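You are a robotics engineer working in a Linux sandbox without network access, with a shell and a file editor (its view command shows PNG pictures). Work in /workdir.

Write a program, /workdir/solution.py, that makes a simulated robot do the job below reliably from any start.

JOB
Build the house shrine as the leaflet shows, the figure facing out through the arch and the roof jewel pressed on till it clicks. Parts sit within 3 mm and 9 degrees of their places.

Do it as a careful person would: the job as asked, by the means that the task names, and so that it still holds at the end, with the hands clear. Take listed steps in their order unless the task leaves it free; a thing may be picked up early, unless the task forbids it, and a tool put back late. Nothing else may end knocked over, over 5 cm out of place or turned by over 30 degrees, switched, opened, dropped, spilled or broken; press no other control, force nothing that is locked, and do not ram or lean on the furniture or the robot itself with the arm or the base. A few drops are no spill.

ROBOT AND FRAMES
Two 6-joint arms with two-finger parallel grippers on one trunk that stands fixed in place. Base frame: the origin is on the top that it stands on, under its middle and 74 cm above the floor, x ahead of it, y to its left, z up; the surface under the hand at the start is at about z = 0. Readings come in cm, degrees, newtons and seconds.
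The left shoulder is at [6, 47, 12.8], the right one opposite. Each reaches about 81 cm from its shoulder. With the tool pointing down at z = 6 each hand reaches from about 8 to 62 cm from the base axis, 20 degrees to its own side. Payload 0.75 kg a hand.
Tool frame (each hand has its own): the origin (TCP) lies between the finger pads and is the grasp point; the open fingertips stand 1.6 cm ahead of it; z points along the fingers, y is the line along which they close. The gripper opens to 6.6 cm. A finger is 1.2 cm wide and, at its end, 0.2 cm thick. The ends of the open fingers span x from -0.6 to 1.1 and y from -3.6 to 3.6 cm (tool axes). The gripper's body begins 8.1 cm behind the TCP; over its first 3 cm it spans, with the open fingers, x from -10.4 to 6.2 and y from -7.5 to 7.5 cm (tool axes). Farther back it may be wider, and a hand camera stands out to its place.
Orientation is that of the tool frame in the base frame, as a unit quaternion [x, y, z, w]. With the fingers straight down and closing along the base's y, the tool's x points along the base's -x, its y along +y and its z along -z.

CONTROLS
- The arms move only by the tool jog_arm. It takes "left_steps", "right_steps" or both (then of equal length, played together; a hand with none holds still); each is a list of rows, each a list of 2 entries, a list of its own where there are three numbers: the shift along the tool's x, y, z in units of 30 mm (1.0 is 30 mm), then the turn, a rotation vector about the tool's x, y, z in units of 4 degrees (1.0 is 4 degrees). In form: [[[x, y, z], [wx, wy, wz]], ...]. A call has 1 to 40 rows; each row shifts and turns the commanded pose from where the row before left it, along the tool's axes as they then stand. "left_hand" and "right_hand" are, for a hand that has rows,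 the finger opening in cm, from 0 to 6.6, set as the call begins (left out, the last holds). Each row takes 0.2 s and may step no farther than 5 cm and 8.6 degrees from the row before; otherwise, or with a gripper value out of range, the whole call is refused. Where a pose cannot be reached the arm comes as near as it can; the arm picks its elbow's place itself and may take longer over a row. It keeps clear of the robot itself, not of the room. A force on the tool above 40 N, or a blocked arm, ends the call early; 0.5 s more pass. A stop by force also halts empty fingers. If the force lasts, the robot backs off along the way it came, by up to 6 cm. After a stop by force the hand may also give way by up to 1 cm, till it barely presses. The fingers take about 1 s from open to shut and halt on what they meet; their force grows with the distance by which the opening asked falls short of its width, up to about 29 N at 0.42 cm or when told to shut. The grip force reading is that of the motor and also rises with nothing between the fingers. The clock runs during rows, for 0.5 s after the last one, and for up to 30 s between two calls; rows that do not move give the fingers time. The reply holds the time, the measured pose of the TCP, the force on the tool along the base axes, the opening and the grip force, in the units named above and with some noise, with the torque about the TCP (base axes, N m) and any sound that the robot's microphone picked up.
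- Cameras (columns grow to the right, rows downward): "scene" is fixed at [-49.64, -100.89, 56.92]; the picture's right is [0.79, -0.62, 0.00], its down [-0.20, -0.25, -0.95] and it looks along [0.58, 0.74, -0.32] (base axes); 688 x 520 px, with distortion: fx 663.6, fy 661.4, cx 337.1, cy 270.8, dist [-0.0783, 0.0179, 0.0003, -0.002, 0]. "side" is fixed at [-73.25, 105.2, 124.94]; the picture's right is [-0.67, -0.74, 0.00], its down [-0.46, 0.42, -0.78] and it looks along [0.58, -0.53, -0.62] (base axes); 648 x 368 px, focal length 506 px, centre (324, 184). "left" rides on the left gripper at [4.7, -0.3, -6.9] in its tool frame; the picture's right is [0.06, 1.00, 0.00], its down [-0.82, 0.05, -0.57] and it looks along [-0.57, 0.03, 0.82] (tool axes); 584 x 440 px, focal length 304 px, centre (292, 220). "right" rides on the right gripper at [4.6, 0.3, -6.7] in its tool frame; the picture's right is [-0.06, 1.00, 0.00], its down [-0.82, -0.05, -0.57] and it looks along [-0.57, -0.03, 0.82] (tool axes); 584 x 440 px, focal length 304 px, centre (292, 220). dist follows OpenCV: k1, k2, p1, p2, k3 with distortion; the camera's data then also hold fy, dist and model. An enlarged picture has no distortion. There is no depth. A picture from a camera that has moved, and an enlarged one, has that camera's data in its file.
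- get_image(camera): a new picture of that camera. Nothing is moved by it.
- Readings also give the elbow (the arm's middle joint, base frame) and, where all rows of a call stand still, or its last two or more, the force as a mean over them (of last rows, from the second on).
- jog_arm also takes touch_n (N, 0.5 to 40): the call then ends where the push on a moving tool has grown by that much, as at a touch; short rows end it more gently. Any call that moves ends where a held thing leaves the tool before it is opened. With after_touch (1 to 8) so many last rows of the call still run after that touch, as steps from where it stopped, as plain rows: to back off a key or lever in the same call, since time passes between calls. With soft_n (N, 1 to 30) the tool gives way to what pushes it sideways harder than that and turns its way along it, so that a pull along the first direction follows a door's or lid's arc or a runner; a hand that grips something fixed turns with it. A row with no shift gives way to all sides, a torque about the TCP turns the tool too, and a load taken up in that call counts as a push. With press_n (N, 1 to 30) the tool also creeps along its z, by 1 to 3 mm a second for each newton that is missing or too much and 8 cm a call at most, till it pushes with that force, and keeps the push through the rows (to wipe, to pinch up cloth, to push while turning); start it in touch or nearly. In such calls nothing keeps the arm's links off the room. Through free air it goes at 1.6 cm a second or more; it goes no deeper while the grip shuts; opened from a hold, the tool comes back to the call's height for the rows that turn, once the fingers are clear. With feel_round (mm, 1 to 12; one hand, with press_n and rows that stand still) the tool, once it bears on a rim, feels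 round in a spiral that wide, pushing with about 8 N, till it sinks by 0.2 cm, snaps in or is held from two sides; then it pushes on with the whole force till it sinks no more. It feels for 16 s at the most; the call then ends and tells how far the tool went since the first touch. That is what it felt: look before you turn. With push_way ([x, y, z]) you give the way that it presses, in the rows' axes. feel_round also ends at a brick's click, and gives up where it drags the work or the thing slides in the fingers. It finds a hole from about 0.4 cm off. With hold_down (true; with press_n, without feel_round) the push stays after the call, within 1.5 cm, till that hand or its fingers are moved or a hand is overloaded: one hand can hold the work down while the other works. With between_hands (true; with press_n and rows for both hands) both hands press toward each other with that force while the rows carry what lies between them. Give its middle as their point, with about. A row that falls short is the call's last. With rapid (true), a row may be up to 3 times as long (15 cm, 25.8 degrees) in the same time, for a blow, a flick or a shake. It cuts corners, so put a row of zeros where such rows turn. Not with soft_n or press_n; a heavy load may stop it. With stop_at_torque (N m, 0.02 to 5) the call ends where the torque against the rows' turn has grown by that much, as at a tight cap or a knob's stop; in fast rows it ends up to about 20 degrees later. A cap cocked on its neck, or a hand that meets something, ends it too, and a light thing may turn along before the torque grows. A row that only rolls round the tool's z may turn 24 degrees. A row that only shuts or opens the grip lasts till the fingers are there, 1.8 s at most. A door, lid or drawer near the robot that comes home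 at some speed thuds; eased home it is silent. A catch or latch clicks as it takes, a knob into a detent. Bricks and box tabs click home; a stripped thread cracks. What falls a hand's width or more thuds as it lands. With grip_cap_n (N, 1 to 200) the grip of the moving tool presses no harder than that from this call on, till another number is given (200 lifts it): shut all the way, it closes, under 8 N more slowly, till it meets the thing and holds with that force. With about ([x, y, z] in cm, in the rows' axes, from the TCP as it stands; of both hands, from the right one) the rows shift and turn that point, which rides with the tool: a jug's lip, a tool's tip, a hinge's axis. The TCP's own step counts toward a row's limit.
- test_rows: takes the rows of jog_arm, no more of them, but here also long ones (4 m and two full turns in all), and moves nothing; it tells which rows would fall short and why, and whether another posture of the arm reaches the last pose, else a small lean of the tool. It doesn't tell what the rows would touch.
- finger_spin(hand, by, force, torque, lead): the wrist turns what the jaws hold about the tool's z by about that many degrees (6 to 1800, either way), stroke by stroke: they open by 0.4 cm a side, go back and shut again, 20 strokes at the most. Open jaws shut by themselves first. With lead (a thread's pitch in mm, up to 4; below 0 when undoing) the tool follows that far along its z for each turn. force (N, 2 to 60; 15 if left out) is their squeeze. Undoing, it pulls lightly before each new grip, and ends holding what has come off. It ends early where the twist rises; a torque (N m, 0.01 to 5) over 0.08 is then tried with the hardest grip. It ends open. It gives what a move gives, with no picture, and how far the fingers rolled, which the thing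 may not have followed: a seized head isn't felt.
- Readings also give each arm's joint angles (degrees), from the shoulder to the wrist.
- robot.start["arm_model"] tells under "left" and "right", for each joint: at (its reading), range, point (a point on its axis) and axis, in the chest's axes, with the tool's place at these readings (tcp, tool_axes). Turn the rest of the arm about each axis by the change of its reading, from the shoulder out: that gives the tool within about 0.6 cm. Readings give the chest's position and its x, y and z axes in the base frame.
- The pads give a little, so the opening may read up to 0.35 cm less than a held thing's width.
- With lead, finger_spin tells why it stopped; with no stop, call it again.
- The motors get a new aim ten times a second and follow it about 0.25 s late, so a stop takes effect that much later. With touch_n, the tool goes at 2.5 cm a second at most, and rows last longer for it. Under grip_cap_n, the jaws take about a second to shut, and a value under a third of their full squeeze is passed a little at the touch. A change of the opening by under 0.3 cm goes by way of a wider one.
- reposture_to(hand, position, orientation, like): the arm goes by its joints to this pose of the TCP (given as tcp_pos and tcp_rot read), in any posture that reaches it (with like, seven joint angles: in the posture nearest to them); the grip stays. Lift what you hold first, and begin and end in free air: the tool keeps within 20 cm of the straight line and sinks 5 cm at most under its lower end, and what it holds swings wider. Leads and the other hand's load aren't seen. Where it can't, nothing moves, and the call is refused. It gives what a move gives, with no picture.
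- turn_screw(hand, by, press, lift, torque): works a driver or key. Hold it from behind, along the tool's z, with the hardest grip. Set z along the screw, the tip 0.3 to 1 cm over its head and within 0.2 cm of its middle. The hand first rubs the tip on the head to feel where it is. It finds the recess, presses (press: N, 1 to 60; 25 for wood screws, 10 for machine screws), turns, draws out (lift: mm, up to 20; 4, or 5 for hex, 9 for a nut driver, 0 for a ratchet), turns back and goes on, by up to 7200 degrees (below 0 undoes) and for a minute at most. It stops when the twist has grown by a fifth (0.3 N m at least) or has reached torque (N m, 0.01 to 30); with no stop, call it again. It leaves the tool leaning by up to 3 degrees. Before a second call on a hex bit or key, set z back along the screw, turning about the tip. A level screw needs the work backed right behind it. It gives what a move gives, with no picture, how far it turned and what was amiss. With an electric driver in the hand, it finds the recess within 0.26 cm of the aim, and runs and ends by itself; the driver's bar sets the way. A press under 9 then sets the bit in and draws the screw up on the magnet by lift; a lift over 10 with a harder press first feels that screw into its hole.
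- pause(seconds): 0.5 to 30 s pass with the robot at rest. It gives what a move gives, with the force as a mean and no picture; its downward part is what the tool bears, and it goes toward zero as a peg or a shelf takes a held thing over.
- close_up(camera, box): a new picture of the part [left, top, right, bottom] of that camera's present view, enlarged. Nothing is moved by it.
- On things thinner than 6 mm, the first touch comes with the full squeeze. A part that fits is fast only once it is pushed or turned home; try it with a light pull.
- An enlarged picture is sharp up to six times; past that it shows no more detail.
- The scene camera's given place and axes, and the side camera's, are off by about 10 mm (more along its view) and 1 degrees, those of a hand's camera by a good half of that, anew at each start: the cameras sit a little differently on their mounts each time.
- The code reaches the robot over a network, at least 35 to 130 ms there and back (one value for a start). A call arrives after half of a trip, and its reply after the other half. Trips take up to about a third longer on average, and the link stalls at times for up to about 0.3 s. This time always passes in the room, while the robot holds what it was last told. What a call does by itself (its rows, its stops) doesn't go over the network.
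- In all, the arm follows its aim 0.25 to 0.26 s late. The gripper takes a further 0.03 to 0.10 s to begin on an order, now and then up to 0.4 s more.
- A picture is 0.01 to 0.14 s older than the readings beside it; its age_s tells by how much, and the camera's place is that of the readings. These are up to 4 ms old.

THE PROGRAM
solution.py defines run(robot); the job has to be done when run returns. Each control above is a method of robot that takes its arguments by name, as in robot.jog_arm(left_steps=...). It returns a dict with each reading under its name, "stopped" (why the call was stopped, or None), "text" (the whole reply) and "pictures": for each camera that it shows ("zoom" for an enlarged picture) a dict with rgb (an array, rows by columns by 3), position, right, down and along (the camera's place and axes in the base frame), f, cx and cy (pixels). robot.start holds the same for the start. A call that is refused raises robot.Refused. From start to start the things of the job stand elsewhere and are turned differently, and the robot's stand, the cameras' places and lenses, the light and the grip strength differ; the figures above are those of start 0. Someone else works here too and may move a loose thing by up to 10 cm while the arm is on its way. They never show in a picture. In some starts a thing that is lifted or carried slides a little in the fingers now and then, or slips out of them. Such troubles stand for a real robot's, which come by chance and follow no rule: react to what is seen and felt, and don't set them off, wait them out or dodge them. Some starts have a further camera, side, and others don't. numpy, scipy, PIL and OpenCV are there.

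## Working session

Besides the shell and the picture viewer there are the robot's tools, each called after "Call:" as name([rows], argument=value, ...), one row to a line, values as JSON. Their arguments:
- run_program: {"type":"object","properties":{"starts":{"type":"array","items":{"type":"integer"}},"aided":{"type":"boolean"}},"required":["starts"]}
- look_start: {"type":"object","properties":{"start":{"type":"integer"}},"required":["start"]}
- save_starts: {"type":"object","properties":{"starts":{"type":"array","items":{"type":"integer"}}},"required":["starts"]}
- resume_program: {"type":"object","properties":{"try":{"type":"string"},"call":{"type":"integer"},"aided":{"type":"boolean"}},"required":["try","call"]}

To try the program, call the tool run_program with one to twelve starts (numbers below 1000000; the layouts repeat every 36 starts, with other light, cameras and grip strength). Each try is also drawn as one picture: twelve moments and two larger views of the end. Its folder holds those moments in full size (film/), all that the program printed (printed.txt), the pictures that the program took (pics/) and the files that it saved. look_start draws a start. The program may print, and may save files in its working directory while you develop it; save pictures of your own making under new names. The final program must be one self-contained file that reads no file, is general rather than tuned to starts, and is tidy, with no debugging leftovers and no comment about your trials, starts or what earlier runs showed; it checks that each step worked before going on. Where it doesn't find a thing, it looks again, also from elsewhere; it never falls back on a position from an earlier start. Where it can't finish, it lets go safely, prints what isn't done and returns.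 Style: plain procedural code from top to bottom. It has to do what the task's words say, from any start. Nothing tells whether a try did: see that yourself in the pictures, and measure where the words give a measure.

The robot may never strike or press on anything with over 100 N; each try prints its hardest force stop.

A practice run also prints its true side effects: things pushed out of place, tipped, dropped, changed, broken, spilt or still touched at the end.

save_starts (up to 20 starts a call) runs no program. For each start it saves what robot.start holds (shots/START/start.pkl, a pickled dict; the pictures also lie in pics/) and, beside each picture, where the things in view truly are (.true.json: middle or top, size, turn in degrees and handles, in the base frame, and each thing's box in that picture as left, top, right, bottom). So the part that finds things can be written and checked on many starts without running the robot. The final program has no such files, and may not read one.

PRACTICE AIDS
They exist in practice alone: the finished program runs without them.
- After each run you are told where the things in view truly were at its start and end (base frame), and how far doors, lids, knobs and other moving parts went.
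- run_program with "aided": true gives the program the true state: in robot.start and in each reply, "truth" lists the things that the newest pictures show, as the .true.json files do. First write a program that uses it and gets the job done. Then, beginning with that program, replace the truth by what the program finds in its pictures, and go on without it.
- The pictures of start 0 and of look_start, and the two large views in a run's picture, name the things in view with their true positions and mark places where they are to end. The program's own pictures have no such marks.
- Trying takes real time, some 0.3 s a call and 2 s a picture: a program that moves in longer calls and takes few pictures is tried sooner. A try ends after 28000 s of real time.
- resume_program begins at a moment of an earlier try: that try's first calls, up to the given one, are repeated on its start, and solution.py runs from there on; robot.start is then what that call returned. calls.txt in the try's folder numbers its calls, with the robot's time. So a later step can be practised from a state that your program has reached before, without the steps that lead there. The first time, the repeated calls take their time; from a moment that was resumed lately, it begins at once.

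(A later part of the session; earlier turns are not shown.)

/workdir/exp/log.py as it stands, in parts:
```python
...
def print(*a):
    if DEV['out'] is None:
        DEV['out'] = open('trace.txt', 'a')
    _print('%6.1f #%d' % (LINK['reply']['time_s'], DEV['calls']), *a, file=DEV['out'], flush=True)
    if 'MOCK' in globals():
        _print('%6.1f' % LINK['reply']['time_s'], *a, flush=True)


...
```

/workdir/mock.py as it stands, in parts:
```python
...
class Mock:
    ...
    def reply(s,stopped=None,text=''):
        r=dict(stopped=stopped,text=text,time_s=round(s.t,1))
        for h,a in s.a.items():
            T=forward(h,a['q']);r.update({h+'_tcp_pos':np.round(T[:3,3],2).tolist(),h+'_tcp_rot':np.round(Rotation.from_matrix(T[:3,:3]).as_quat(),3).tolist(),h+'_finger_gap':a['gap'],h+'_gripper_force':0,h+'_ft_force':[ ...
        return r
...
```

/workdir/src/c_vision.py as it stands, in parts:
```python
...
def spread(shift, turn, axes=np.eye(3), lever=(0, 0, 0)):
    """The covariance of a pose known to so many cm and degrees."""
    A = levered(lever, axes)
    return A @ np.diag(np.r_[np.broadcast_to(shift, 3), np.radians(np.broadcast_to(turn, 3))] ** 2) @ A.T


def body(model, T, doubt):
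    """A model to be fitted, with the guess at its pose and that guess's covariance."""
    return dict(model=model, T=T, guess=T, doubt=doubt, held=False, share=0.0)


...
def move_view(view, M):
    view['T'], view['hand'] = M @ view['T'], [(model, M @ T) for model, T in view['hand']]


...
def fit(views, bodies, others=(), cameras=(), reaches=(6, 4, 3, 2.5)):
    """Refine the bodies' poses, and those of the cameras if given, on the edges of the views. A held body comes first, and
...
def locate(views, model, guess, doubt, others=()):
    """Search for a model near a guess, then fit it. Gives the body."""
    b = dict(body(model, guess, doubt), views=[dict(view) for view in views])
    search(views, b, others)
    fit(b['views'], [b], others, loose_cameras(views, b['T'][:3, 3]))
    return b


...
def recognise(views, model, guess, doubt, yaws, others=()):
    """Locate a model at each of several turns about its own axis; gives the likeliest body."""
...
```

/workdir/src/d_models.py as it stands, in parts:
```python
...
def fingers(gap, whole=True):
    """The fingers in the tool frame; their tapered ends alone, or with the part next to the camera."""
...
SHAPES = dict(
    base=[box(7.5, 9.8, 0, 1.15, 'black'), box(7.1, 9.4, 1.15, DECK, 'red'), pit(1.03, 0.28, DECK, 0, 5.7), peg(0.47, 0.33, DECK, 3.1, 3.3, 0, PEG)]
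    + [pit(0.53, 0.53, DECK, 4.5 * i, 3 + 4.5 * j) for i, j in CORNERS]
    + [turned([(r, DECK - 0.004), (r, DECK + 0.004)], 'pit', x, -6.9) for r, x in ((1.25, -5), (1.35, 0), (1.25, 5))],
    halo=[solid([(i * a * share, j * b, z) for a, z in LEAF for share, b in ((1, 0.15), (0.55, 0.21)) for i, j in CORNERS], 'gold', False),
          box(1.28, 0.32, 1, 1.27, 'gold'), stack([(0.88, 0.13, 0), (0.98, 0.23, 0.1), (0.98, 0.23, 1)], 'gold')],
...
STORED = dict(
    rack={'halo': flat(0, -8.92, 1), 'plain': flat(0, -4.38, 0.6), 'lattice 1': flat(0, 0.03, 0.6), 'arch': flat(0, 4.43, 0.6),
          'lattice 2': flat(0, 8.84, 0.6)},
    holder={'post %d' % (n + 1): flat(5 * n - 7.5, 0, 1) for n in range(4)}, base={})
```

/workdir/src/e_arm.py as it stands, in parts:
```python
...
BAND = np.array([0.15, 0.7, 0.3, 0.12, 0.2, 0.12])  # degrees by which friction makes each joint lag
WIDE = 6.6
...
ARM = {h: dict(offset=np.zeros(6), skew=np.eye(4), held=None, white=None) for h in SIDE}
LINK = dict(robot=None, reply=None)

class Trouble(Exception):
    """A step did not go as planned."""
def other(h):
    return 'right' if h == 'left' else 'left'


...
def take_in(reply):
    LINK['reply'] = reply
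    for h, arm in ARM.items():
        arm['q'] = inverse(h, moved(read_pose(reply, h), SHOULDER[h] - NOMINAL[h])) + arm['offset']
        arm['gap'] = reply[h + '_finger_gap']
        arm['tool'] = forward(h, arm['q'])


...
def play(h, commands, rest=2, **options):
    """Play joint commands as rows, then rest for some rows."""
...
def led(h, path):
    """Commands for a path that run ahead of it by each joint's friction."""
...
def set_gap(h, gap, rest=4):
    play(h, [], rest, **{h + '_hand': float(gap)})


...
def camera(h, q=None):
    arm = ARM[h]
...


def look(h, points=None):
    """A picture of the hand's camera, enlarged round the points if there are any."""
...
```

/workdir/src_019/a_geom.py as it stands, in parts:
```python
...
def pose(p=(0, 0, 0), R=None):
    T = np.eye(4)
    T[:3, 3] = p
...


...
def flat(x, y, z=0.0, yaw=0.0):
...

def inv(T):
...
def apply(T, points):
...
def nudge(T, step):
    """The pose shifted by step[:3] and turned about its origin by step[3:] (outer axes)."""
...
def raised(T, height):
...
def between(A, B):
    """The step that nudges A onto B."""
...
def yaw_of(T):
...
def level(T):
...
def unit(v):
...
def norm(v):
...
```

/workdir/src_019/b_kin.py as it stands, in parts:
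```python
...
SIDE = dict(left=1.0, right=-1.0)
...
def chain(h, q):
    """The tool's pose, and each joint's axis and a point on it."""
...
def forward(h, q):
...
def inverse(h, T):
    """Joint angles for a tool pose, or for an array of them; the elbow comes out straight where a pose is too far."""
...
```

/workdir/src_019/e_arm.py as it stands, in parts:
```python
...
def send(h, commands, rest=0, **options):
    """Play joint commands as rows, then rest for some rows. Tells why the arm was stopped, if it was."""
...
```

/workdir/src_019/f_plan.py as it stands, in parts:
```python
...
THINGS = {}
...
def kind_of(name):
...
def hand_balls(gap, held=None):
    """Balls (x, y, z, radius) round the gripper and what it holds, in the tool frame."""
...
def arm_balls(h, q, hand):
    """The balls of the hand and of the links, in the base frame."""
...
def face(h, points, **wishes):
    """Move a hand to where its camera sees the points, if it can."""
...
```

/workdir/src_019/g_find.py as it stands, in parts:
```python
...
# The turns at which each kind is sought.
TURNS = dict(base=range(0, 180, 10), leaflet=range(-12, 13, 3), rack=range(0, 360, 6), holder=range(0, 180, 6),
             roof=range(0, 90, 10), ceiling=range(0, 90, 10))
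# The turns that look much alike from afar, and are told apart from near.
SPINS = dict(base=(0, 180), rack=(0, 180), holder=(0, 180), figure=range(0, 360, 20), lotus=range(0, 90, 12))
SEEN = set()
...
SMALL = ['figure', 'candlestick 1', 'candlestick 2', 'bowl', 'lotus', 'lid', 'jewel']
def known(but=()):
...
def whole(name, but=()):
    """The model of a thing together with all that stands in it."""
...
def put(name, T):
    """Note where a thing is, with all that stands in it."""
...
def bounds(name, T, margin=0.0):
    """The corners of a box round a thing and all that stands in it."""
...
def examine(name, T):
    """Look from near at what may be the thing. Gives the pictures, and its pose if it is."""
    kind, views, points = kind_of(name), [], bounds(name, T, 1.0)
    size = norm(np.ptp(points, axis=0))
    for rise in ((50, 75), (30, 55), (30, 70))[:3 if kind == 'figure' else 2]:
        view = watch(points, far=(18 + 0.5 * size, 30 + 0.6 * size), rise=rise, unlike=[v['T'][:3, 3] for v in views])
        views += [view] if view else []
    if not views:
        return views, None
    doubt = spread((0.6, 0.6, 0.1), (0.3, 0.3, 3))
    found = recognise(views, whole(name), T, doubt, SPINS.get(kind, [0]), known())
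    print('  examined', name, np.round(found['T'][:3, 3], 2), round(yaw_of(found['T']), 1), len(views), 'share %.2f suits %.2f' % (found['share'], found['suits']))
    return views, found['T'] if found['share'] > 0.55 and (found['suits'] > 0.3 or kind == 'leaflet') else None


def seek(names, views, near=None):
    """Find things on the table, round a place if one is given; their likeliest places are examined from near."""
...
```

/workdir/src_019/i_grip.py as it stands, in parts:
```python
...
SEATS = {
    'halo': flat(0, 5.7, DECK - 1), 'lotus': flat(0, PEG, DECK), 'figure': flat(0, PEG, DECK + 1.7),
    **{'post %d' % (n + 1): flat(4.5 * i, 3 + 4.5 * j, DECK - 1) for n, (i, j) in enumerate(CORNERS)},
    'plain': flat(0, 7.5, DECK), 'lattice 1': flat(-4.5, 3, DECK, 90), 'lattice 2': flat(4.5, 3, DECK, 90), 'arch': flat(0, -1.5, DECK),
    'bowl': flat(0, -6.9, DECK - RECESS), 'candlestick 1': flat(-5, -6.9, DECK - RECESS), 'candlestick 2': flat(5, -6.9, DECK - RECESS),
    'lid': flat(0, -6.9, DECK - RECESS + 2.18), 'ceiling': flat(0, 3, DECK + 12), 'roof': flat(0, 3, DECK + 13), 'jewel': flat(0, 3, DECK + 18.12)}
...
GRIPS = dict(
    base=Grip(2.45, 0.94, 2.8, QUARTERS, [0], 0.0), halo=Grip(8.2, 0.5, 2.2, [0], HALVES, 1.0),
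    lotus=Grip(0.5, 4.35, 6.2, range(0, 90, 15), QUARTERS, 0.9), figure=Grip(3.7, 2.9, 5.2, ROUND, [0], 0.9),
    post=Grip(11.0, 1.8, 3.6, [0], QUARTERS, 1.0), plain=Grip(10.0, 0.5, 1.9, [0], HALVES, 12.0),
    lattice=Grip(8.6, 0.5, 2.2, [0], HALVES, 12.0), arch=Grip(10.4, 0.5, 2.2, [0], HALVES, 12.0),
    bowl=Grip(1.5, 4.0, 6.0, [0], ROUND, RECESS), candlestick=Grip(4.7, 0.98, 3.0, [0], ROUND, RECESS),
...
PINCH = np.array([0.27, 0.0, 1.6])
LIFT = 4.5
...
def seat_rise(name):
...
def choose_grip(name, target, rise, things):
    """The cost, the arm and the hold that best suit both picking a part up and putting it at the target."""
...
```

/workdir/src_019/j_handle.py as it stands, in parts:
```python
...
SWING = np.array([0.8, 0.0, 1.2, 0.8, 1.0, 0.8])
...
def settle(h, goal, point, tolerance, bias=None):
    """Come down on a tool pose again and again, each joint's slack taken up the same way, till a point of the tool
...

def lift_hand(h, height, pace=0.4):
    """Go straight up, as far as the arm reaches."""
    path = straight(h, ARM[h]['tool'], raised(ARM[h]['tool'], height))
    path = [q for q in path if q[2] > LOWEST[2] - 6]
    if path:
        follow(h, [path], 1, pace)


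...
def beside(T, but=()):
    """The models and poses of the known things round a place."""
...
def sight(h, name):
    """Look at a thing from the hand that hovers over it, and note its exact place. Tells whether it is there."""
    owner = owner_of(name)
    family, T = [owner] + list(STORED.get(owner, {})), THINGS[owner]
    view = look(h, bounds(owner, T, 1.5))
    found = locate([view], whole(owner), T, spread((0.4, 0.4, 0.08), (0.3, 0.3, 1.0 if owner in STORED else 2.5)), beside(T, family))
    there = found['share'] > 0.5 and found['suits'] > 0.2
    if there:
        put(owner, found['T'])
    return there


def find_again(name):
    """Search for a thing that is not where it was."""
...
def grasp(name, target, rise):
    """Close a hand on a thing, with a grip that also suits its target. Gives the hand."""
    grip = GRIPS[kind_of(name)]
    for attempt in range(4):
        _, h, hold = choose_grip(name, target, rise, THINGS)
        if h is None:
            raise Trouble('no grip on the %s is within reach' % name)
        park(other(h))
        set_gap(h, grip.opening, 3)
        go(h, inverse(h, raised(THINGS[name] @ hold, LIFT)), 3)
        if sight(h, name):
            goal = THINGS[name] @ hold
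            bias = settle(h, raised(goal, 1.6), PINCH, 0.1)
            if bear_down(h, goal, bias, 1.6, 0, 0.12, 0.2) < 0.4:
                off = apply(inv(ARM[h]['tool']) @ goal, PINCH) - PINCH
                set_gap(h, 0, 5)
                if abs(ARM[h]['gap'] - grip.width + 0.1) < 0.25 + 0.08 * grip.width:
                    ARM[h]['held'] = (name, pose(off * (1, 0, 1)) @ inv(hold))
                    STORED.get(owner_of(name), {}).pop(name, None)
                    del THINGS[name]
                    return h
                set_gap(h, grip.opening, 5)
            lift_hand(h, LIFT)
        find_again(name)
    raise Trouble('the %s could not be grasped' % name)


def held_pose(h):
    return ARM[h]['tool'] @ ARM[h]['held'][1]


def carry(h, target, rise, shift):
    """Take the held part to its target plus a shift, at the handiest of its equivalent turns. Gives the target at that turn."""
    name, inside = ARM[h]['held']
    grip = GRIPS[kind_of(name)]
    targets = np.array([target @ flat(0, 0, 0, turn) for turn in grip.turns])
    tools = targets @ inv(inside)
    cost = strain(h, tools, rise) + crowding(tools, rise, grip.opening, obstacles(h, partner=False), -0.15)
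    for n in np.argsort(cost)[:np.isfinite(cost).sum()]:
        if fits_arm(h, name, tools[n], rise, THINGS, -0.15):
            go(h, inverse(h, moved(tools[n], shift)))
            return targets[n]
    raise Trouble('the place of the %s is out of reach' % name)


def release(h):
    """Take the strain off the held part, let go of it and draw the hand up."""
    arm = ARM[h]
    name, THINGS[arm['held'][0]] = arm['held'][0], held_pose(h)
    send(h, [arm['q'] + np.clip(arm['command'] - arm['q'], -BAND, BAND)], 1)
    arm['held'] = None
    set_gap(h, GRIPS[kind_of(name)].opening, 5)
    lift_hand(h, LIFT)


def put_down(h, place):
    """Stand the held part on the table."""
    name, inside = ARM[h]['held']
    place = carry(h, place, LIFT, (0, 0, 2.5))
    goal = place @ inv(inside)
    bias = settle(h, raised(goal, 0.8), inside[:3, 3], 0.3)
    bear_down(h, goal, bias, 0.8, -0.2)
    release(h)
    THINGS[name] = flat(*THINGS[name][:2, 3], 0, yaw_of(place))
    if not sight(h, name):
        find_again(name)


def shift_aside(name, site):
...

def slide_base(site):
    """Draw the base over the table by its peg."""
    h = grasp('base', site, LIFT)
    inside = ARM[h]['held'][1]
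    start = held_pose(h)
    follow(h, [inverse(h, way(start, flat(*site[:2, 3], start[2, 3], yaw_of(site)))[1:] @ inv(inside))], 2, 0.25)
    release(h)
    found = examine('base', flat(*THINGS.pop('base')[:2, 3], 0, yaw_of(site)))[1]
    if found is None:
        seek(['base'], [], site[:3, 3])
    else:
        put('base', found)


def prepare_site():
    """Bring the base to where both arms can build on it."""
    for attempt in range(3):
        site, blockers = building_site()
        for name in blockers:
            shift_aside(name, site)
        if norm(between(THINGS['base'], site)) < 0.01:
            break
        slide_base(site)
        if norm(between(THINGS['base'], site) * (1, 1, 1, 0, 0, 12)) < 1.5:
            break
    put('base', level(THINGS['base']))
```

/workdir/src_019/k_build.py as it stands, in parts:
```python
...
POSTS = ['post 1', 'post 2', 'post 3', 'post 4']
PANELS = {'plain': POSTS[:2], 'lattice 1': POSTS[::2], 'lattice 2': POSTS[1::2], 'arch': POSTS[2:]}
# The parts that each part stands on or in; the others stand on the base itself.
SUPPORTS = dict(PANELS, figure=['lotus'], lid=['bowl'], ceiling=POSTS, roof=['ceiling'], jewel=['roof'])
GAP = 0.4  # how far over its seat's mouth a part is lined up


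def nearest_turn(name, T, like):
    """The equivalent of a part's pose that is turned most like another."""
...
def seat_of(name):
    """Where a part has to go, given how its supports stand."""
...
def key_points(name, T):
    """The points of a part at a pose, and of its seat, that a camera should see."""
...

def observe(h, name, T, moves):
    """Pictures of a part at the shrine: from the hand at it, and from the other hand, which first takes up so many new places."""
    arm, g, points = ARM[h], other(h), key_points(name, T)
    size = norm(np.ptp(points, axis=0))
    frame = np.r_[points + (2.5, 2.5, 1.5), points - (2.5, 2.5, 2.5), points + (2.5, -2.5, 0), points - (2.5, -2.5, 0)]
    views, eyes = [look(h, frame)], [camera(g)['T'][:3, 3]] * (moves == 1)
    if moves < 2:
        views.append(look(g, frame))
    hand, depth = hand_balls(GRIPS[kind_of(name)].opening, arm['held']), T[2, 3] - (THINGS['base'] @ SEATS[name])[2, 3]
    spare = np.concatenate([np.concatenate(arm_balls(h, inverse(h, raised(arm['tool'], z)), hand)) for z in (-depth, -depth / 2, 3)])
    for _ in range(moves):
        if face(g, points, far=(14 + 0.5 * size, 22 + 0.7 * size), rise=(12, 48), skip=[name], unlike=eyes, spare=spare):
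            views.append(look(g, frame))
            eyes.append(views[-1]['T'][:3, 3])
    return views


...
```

```bash
cd /workdir; python - <<'EOF'
s=open('src/j_handle.py').read()
old=s[s.index("SWING = "):s.index("def lift_hand(")]
new='''SWING = np.array([0.8, 0.0, 1.2, 0.8, 1.0, 0.8])  # degrees that take up each joint's slack
DRAG = np.array([0.18, 0.0, 0.4, 0.17, 0.25, 0.15])
STIFFNESS = np.radians([43, 265, 227, 10, 37, 10])  # N m to a degree
STROKE = 1.2


def pinned(h, goal, point, shoulder):
    """Joint angles with the given shoulder angle that put a point of the tool where the goal pose has it."""
    q, weights = inverse(h, goal), np.array([50, 50, 50, 0.7, 0.7, 2.0])
    q[1] = shoulder
    for _ in range(4):
        tool, axes, points = chain(h, q)
        miss = np.r_[apply(goal, point) - apply(tool, point), np.degrees(between(tool, goal)[3:])]
        J = np.vstack([np.radians(np.cross(axes, apply(tool, point) - points).T), axes.T]) * (1, 0, 1, 1, 1, 1)
        q = q + np.linalg.lstsq(J * weights[:, None], miss * weights, rcond=None)[0]
    return q


def poise(h, goal, point, height):
    """Bring the shoulder, the joint with most friction, to its angle at the goal while the tool stays at a height over that.
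    It keeps still during the fine moves that follow, which steer the given point of the tool."""
    arm, wanted = ARM[h], inverse(h, goal)[1]
    for _ in range(5):
        off = wanted - arm['q'][1]
        if abs(off) < 0.4:
            break
        command = led(h, [pinned(h, raised(goal, height), point, wanted)])[0]
        command[1] = wanted + np.sign(off) * max(np.sign(off) * (arm['command'] - arm['q'])[1], 0.6)
        play(h, np.linspace(arm['command'], command, 3)[1:], 1)
    low, high = (pinned(h, raised(goal, z), point, arm['q'][1]) for z in (0, STROKE))
    back = np.where(high >= low, 1, -1)
    arm['stance'] = dict(point=point, shoulder=arm['q'][1], preload=back * np.maximum(SWING - np.abs(high - low), 0), bias=-back * DRAG, strokes=0)


def height_over(h, goal):
    point = ARM[h]['stance']['point']
    return apply(ARM[h]['tool'], point)[2] - apply(goal, point)[2]


def sink(h, goal, heights, gain=0.0, preloads=0.0, swing=0.0):
    """Move finely through heights over the goal, the shoulder turning by swing. With a gain, the bias of the commands learns
    from where the move ends. Tells the height reached."""
    arm, stance, turns = ARM[h], ARM[h]['stance'], np.linspace(0, swing, len(heights) + 1)[1:]
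    rows = np.array([pinned(h, raised(goal, z), stance['point'], arm['q'][1] + turn) for z, turn in zip(heights, turns)])
    rows += stance['bias'] + np.outer(preloads, stance['preload'])
    rows[:, 1] = stance['shoulder'] + turns
    play(h, rows)
    stance['shoulder'] += swing
    stance['bias'] += gain * (arm['command'] - arm['q'] - stance['bias'])
    return height_over(h, goal)


def stroke(h, goal, height, further=()):
    """Come down to a height over the goal with each joint's slack taken up the same way; learn from it, or go on through further heights."""
    stance, heights = ARM[h]['stance'], np.r_[height + STROKE * np.array([1, 0.6, 0.24, 0]), further]
    stance['strokes'] += 1
    return sink(h, goal, heights, 0 if further else max(1 / stance['strokes'], 0.3), [1, 0.6] + [0] * (len(heights) - 2))


def bear_down(h, goal, end, step=0.4):
    """Lower the tool to a height over the goal, never aiming far below where it is. Tells the height at which it has stopped."""
    height, stalls = height_over(h, goal), 0
    while height > end + 0.1 and stalls < 2:
        before, height = height, sink(h, goal, np.linspace(height, max(height - step, end - 0.1) - 0.15 * stalls, 4)[1:])
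        stalls = stalls + 1 if before - height < 0.1 else 0
    return height


def glide(h, goal, end):
    """Lower the tool a long way, with the shoulder too, to about a height over the goal. Tells the height at which it has stopped."""
    height, stalls = height_over(h, goal), 0
    while height > end + 0.4 and stalls < 2:
        heights = np.linspace(height, max(height - 1.3, end), 5)[1:]
        swing = inverse(h, raised(goal, heights[-1]))[1] - ARM[h]['q'][1]
        before, height = height, sink(h, goal, heights, 0.5 * (stalls == 0), swing=swing / (1 + stalls))
        stalls = stalls + 1 if before - height < 0.15 else 0
    return height


def press(h, force):
    """Push straight down with about so many newtons."""
    arm, stance = ARM[h], ARM[h]['stance']
    tool, axes, points = chain(h, arm['q'])
    torques = -force * np.cross(axes, apply(tool, stance['point']) - points)[:, 2] / 100
    lead = np.where(SWING > 0, stance['bias'], BAND)
    play(h, np.linspace(arm['command'], arm['q'] + lead + torques / STIFFNESS, 4)[1:])


'''
s=s.replace(old,new)
s=s.replace("there = found['share'] > 0.5 and found['suits'] > 0.2","there = found['share'] > 0.35 and found['suits'] > 0.2 and found['share'] + found['suits'] > 0.85")
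old=s[s.index("            bias = settle(h, raised(goal, 1.6), PINCH, 0.1)"):s.index("                off = apply(inv(ARM[h]['tool']) @ goal")]
new='''            poise(h, goal, PINCH, 2.8)
            sink(h, goal, (2.6, 2.1, 1.7), 1.0)
            sink(h, goal, (1.3, 0.9, 0.6), 0.6)
            if bear_down(h, goal, 0.0, 0.6) < 0.35:
'''
s=s.replace(old,new)
s=s.replace("ARM[h]['held'] = (name, pose(off * (1, 0, 1)) @ inv(hold))","ARM[h].update(held=(name, pose(off * (1, 0, 1)) @ inv(hold)), pinch=ARM[h]['gap'], skew=np.eye(4))")
s=s.replace("    return ARM[h]['tool'] @ ARM[h]['held'][1]","    return ARM[h]['skew'] @ ARM[h]['tool'] @ ARM[h]['held'][1]")
s=s.replace("    send(h, [arm['q'] + np.clip","    play(h, [arm['q'] + np.clip")
s=s.replace('''    bias = settle(h, raised(goal, 0.8), inside[:3, 3], 0.3)
    bear_down(h, goal, bias, 0.8, -0.2)
''','''    poise(h, goal, inside[:3, 3], 2.3)
    sink(h, goal, (2.0, 1.5, 1.0), 1.0)
    bear_down(h, goal, -0.3)
''')
s=s.replace("    name, inside = ARM[h]['held']\n    grip = GRIPS[kind_of(name)]\n    targets","    name, inside = ARM[h]['held']\n    grip, ARM[h]['skew'] = GRIPS[kind_of(name)], np.eye(4)\n    targets")
open('src/j_handle.py','w').write(s)

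s=open('src/k_build.py').read()
s=s.replace("GAP = 0.4  # how far over its seat's mouth a part is lined up\n","""# How far a part may lie off its known place in the hand, in cm along and degrees about the tool's axes.
CARRIED, MEASURED, PUSHED = ((0.2, 0.1, 0.2), (0.7, 2.0, 0.7)), ((0.1, 0.04, 0.1), (0.4, 0.8, 0.4)), ((0.06, 0.03, 0.08), (0.3, 2.0, 0.3))
""")
s=s[:s.index("def observe(")]+'''def skewed_look(h, points, give):
    """A picture, placed by what is known of the arm's error at the shrine; give is the share of that error that may be left."""
    view = dict(look(h, points), skew=ARM[h]['skew'], give=give)
    move_view(view, view['skew'])
    return view


def observe(h, name, T, stay, move, give=1.0):
    """Pictures of a part at the shrine: by the other hand from where it is and from a new place, and last by the hand at the part."""
    arm, g, points = ARM[h], other(h), key_points(name, T)
    centre, size = points.mean(0), norm(np.ptp(points, axis=0))
    frame = np.r_[points + (2.5, 2.5, 1.5), points - (2.5, 2.5, 2.5), points + (2.5, -2.5, 0), points - (2.5, -2.5, 0)]
    views = [skewed_look(g, frame, give)] if stay else []
    if move:
        if ARM[g]['gap'] < WIDE - 0.5:
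            set_gap(g, WIDE, 2)
        hand, depth = hand_balls(GRIPS[kind_of(name)].opening, arm['held']), T[2, 3] - (THINGS['base'] @ SEATS[name])[2, 3]
        spare = np.concatenate([np.concatenate(arm_balls(h, inverse(h, raised(arm['tool'], z)), hand)) for z in (-depth, -depth / 2, 3)])
        ways = [camera(g)['T'][:3, 3] - centre] + [arm['tool'][:3, 0]] * (name in STORED_FLAT) if stay else [arm['tool'][:3, 1]]
        face(g, points, far=(14 + 0.5 * size, 22 + 0.7 * size), rise=(10, 35) if name in ('ceiling', 'roof') else (22, 48), skip=[name],
             unlike=[centre + direction * (1, 1, 0) for direction in ways], spare=spare)
        ARM[g]['skew'] = np.eye(4)
        views.append(skewed_look(g, frame, max(give, 1.0)))
    for view in views:
        then = forward(h, view['partner'])
        view.update(drift=then @ inv(arm['tool']), hand=view['hand'] + [(fingers(arm['gap']), arm['skew'] @ then)])
    return views + [dict(skewed_look(h, frame, give), drift=np.eye(4))]


def anchor(view, name, guess, pivot, others):
    """Move a view so that it shows the shrine where that is noted. Gives the camera as a body that may give about the pivot."""
    base, shift, turn = THINGS['base'], 0.3 * view['give'], 0.5 * view['give']
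    found = locate([view], whole('base', [name]), base, spread(shift, turn, lever=pivot - base[:3, 3]), others + [(SHAPES[kind_of(name)], guess)])
    view['anchored'] = found['share'] > 0.5
    M = base @ inv(found['T']) if view['anchored'] else np.eye(4)
    move_view(view, M)
    return dict(body(None, pose(pivot), spread(shift, turn)), T=M @ pose(pivot))


def gauge(name, views, guess, doubt, held, least, yaws=(0,)):
    """Measure a part at the shrine together with its supports and the errors of the arms. Gives its pose, or None where less than
    the least share of its edges is found."""
    base, model, supports = THINGS['base'], SHAPES[kind_of(name)], SUPPORTS.get(name, [])
    others, pivot = beside(base, ['base', name] + list(STORED['base'])), key_points(name, guess)[-4:].mean(0)
    cameras = [anchor(view, name, guess, pivot, others) for view in views]
    keep = [n for n, view in enumerate(views) if view['anchored'] or held and view is views[-1]]
    if len(keep) < 1 + held:
        return None
    views, cameras = [views[n] for n in keep], [cameras[n] for n in keep]
    ride = cameras[-1]['T'] @ pose(-pivot) if held else np.eye(4)
    wider = doubt + spread(0.12 * views[-1]['give'], 0.2)
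    part = recognise(views, model, ride @ guess, wider, yaws, others + [(whole('base', [name]), base)])
    part.update(guess=guess if len(yaws) == 1 else inv(ride) @ part['T'], doubt=doubt, held=held)
    bodies = [part, body(whole('base', [name] + supports), base, spread(0.005, 0.02))]
    bodies += [body(SHAPES[kind_of(s)], flat(*THINGS[s][:3, 3], yaw_of(THINGS[s])), spread(0.05, (0.8, 0.8, 2.0))) for s in supports]
    fit(views, bodies, others, cameras, (9, 6, 4, 3, 2.5) if name in PANELS else (6, 4, 3, 2.5))
    if part['share'] < least:
        return None
    for support, b in zip(supports, bodies[2:]):
        STORED['base'][support] = nearest_turn(support, inv(base) @ b['T'], SEATS[support])
    for view, b in zip(views, cameras):
        ARM[view['arm']]['skew'] = b['T'] @ pose(-pivot) @ view['skew']
    put('base', base)
    return part['T']


def measure_held(h, stay, move, doubt, give, least=0.45, yaws=(0,)):
    """Find how the held part lies in the hand, and how the hand stands to the shrine. Tells whether the part was seen."""
    arm, name = ARM[h], ARM[h]['held'][0]
    views = observe(h, name, held_pose(h), stay, move, give)
    tool, T = arm['skew'] @ arm['tool'], held_pose(h)
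    T = gauge(name, views, T, spread(*doubt, tool[:3, :3], apply(tool, PINCH) - T[:3, 3]), True, least, yaws)
    if T is not None:
        arm['held'] = (name, inv(arm['skew'] @ arm['tool']) @ T)
    return T is not None


def goal_of(h, seat):
    """The tool's pose, as it is read, when the held part sits in the seat."""
    name, inside = ARM[h]['held']
    return inv(ARM[h]['skew']) @ nearest_turn(name, seat, held_pose(h)) @ inv(inside)


def misfit(name, T):
    """How far a part's pose is off its seat: sideways, upward (cm) and turned (degrees)."""
    seat = seat_of(name)
    off = between(seat, nearest_turn(name, T, seat))
    return norm(off[:2]), off[2], np.degrees(norm(off[3:]))


def line_up(h, roving):
    """Measure the held part over its seat and learn the stroke that will take it in; a roving partner looks from two new places.
    Gives the seat."""
    name = ARM[h]['held'][0]
    depth, yaws = GRIPS[kind_of(name)].depth, dict(lotus=(-30, -15, 0, 15, 30), figure=(-20, 0, 20)).get(name, [0])
    if not any(measure_held(h, n > 0 or not roving, n > 0 or roving, [np.multiply(d, 1 + n) for d in CARRIED], 1 + n / 2, yaws=yaws) for n in range(3)):
        raise Trouble('the %s is not seen at the shrine' % name)
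    goal = goal_of(h, seat_of(name))
    poise(h, raised(goal, depth), ARM[h]['held'][1][:3, 3], 2.1)
    for _ in range(3):
        stroke(h, goal, depth + 1.0)
    if not measure_held(h, True, roving, MEASURED, 0.4, yaws=[yaw / 2 for yaw in yaws]):
        measure_held(h, True, True, CARRIED, 1.0, yaws=yaws)
    stroke(h, goal_of(h, seat_of(name)), depth + 0.7)
    return seat_of(name)


def feed_panel(h, seat):
    """Feed a panel down its grooves. Tells whether both have taken it: one that has missed turns in the fingers or pushes a post aside."""
    name, inside = ARM[h]['held']
    for _ in range(7):
        measure_held(h, True, False, PUSHED, 0.3, 0.35)
        goal, tops = goal_of(h, seat), [apply(THINGS[post], (0, 0, 13)) for post in PANELS[name]]
        height, twist = height_over(h, goal), np.degrees(between(inside, ARM[h]['held'][1])[4])
        if abs(twist) > 1.6 or (norm(tops[0] - tops[1]) - 9) * height / 12 > 0.22:
            return False
        if height < 9.6:
            glide(h, goal, 0.7)
            return True
        end = height - (0.35 if height > 11.7 else 0.7)
        if (bear_down(h, goal, end, 0.35) > end + 0.22) if height > 11.2 else (glide(h, goal, 8.7) > 9.5):
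            return False
    return False


def click_home(h):
    """Press the held part on, harder and harder, till it clicks."""
    for force in (6, 11, 16, 21, 26, 30):
        if LINK['clicks']:
            break
        press(h, force)
    return LINK['clicks'] > 0


def insert(h, seat):
    """Lower the lined-up part into its seat. Tells whether it can be let go there."""
    name = ARM[h]['held'][0]
    depth, LINK['clicks'] = GRIPS[kind_of(name)].depth, 0
    stroke(h, goal_of(h, seat), depth + 0.35, [depth + z for z in (0.35, 0.15, 0.0, -0.15, -0.35)])
    if name in PANELS and not feed_panel(h, seat):
        return False
    bear_down(h, goal_of(h, seat), -0.2)
    measure_held(h, True, False, PUSHED, 0.4, 0.35)
    side, up, _ = misfit(name, held_pose(h))
    if name in PANELS:
        return True
    if side > 0.35 or up > depth - 0.27:
        return False
    if name == 'jewel':
        return click_home(h)
    if up > 0.2:
        press(h, 6)
    return misfit(name, held_pose(h))[1] < 0.35


def set_in(h):
    """Take the held part to the shrine, and try till it is in its seat."""
    name = ARM[h]['held'][0]
    kind, seat = kind_of(name), seat_of(name)
    away = unit((seat - THINGS['base'] @ SEATS['halo'])[:3, 3] * (1, 1, 0)) * (kind in ('lotus', 'figure', 'post'))
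    carry(h, seat, seat_rise(name), away + (0, 0, GRIPS[kind].depth + 2.2))
    for attempt in range(10):
        seat = line_up(h, attempt % 2 == 0)
        if insert(h, seat):
            return
        lift_hand(h, GRIPS[kind].depth + 2.0 - height_over(h, goal_of(h, seat)))
    raise Trouble('the %s does not go into its seat' % name)


def confirm(h, name):
    """Look at a part that has been let go, and note how it stands on the shrine. Tells whether it is in its seat."""
    guess = nearest_turn(name, seat_of(name), THINGS[name])
    for n in range(3):
        T = gauge(name, observe(h, name, guess, True, n > 0), guess, spread(0.12 * (1 + n), 1.5 * (1 + n)), False, 0.5 - 0.1 * n)
        if T is not None and (n == 2 or np.all(np.less(misfit(name, T), (0.3, 0.3, 8)))):
            base = THINGS['base']
            STORED['base'][name] = nearest_turn(name, inv(base) @ T, SEATS[name])
            put('base', level(nudge(base, sum(between(base, inv(ARM[g]['skew']) @ base) for g in SIDE) / 4)))
            return np.all(np.less(misfit(name, THINGS[name]), (0.35, 0.35, 9)))
    LOST[name] = THINGS.pop(name)[:3, 3]
    return False


def fetch(name):
    """Take a part up from wherever it is. Gives the hand."""
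    if name in LOST:
        seek([name], [], LOST[name])
        del LOST[name]
    seat, rise, on_shrine = seat_of(name), seat_rise(name), name in STORED['base']
    if name in SMALL and not on_shrine and choose_grip(name, seat, rise, THINGS)[0] > 7:
        shift_aside(name, THINGS['base'])
    h = grasp(name, seat, rise)
    lift_hand(h, rise if on_shrine else LIFT)
    return h


def recover():
    """After a trouble: note what has left the fingers, draw the hands up, and look where the shrine is."""
    for h, arm in ARM.items():
        if arm['held'] and (arm['gap'] < arm['pinch'] - 0.25 - 0.1 * arm['pinch']):
            LOST[arm['held'][0]], arm['held'] = arm['tool'][:3, 3] * (1, 1, 0), None
        lift_hand(h, 3.0)
    look_after_base()


def seat_part(name):
    """Put a part in its place on the shrine."""
    for attempt in range(4):
        try:
            h = next((h for h in SIDE if ARM[h]['held']), None) or fetch(name)
            set_in(h)
            release(h)
            if confirm(h, name):
                return
        except Trouble as trouble:
            print(trouble)
            recover()
    raise Trouble('the %s is not in its seat' % name)
'''
s=s.replace("PANELS = {'plain'","LOST = {}\nSTORED_FLAT = list(STORED['rack'])\nPANELS = {'plain'")
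open('src/k_build.py','w').write(s)

s=open('src/j_handle.py').read()
old=s[s.index("    found = examine('base', flat(*THINGS.pop"):s.index("def prepare_site")]
s=s.replace(old,'''    put('base', flat(*THINGS['base'][:2, 3], 0, yaw_of(site)))
    look_after_base()


''')
s=s.replace("def slide_base(site):",'''def look_after_base():
    """Note where the base stands now, with all that is on it."""
    found = examine('base', THINGS['base'])[1]
    if found is None:
        find_again('base')
    put('base', level(THINGS['base'] if found is None else found))


def slide_base(site):''')
open('src/j_handle.py','w').write(s)

s=open('src/e_arm.py').read()
s=s.replace("LINK = dict(robot=None, reply=None)","LINK = dict(robot=None, reply=None, clicks=0)")
s=s.replace("    LINK['reply'] = reply\n","    LINK['clicks'] += reply is not LINK['reply'] and 'click' in reply.get('text', '')\n    LINK['reply'] = reply\n")
open('src/e_arm.py','w').write(s)

s=open('src/g_find.py').read()
s=s.replace("TURNS = dict(base=range(0, 180, 10)","TURNS = dict(base=range(0, 360, 10)")
s=s.replace("lotus=range(0, 90, 12))","lotus=range(0, 90, 12), roof=range(0, 90, 10))")
s=s.replace('''    kind, views, points = kind_of(name), [], bounds(name, T, 1.0)
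''','''    kind, views, points, family = kind_of(name), [], bounds(name, T, 1.0), [name] + list(STORED.get(name, {}))
''')
s=s.replace("rise=rise, unlike=[v['T'][:3, 3] for v in views])","rise=rise, skip=family, unlike=[v['T'][:3, 3] for v in views])")
s=s.replace("SPINS.get(kind, [0]), known())","SPINS.get(kind, [0]), known(family))")
open('src/g_find.py','w').write(s)
EOF
grep -n "examined\|peak" runs/019_start7/trace.txt | cut -c1-160 | head -40;  grep -h "examined roof" runs/019*/trace.txt | cut -c1-160
```

```text
1: 110.4 #43 leaflet peak 0.56 [56.  -5.5] 110.4 20
2: 122.4 #47   examined leaflet [55.65 -5.73  0.04] -0.4 2 share 0.73 suits 0.00
3: 122.4 #47 rack peak 0.36 [ 38.  -31.5] 122.4 22
4: 134.0 #51   examined rack [ 37.81 -31.26   0.07] 2.6 2 share 0.74 suits 0.61
5: 134.0 #51 holder peak 0.64 [21.  27.5] 134.0 24
6: 148.5 #55   examined holder [21.   27.7  -0.03] -90.1 2 share 0.91 suits 0.46
7: 148.5 #55 roof peak 0.34 [52.  40.5] 148.5 26
8: 161.5 #59   examined roof [51.99 40.3   0.01] 0.3 2 share 0.18 suits 0.09
9: 161.5 #59 ceiling peak 1.05 [41.  15.5] 161.5 28
10: 171.3 #63   examined ceiling [40.87 15.81 -0.05] -4.8 2 share 0.96 suits 0.75
11: 190.2 #69 roof peak 0.22 [50.  39.5] 190.2 33
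12: 207.5 #73   examined roof [51.6  39.97  0.02] 33.1 2 share 0.24 suits 0.12
13: 214.5 #75 roof peak 0.20 [39.5 51.5] 214.5 36
14: 231.9 #79   examined roof [39.7  51.   -0.01] 20.5 2 share 0.09 suits 0.01
15: 250.6 #85 roof peak 0.21 [52.  38.5] 250.6 41
16: 270.9 #89   examined roof [51.53 39.95 -0.03] 23.6 2 share 0.58 suits 0.25
17: 286.6 #93 roof peak 0.21 [50.5 42. ] 286.6 45
18: 309.2 #97   examined roof [51.47 40.76 -0.02] 23.6 2 share 0.58 suits 0.27
19: 334.8 #103 roof peak 0.21 [ 44.  -55.5] 334.8 50
20: 355.9 #107   examined roof [ 44.55 -55.57   0.01] 1.1 2 share 0.07 suits 0.01
 149.0 #59   examined roof [39.98 40.27  0.09] 5.8 2 share 0.80 suits 0.44
 151.4 #59   examined roof [48.61 41.52  0.07] 15.3 2 share 0.76 suits 0.41
 157.0 #59   examined roof [46.25 42.52  0.01] 79.5 2 share 0.84 suits 0.40
 161.5 #59   examined roof [51.99 40.3   0.01] 0.3 2 share 0.18 suits 0.09
 207.5 #73   examined roof [51.6  39.97  0.02] 33.1 2 share 0.24 suits 0.12
 231.9 #79   examined roof [39.7  51.   -0.01] 20.5 2 share 0.09 suits 0.01
 270.9 #89   examined roof [51.53 39.95 -0.03] 23.6 2 share 0.58 suits 0.25
 309.2 #97   examined roof [51.47 40.76 -0.02] 23.6 2 share 0.58 suits 0.27
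 355.9 #107   examined roof [ 44.55 -55.57   0.01] 1.1 2 share 0.07 suits 0.01
```

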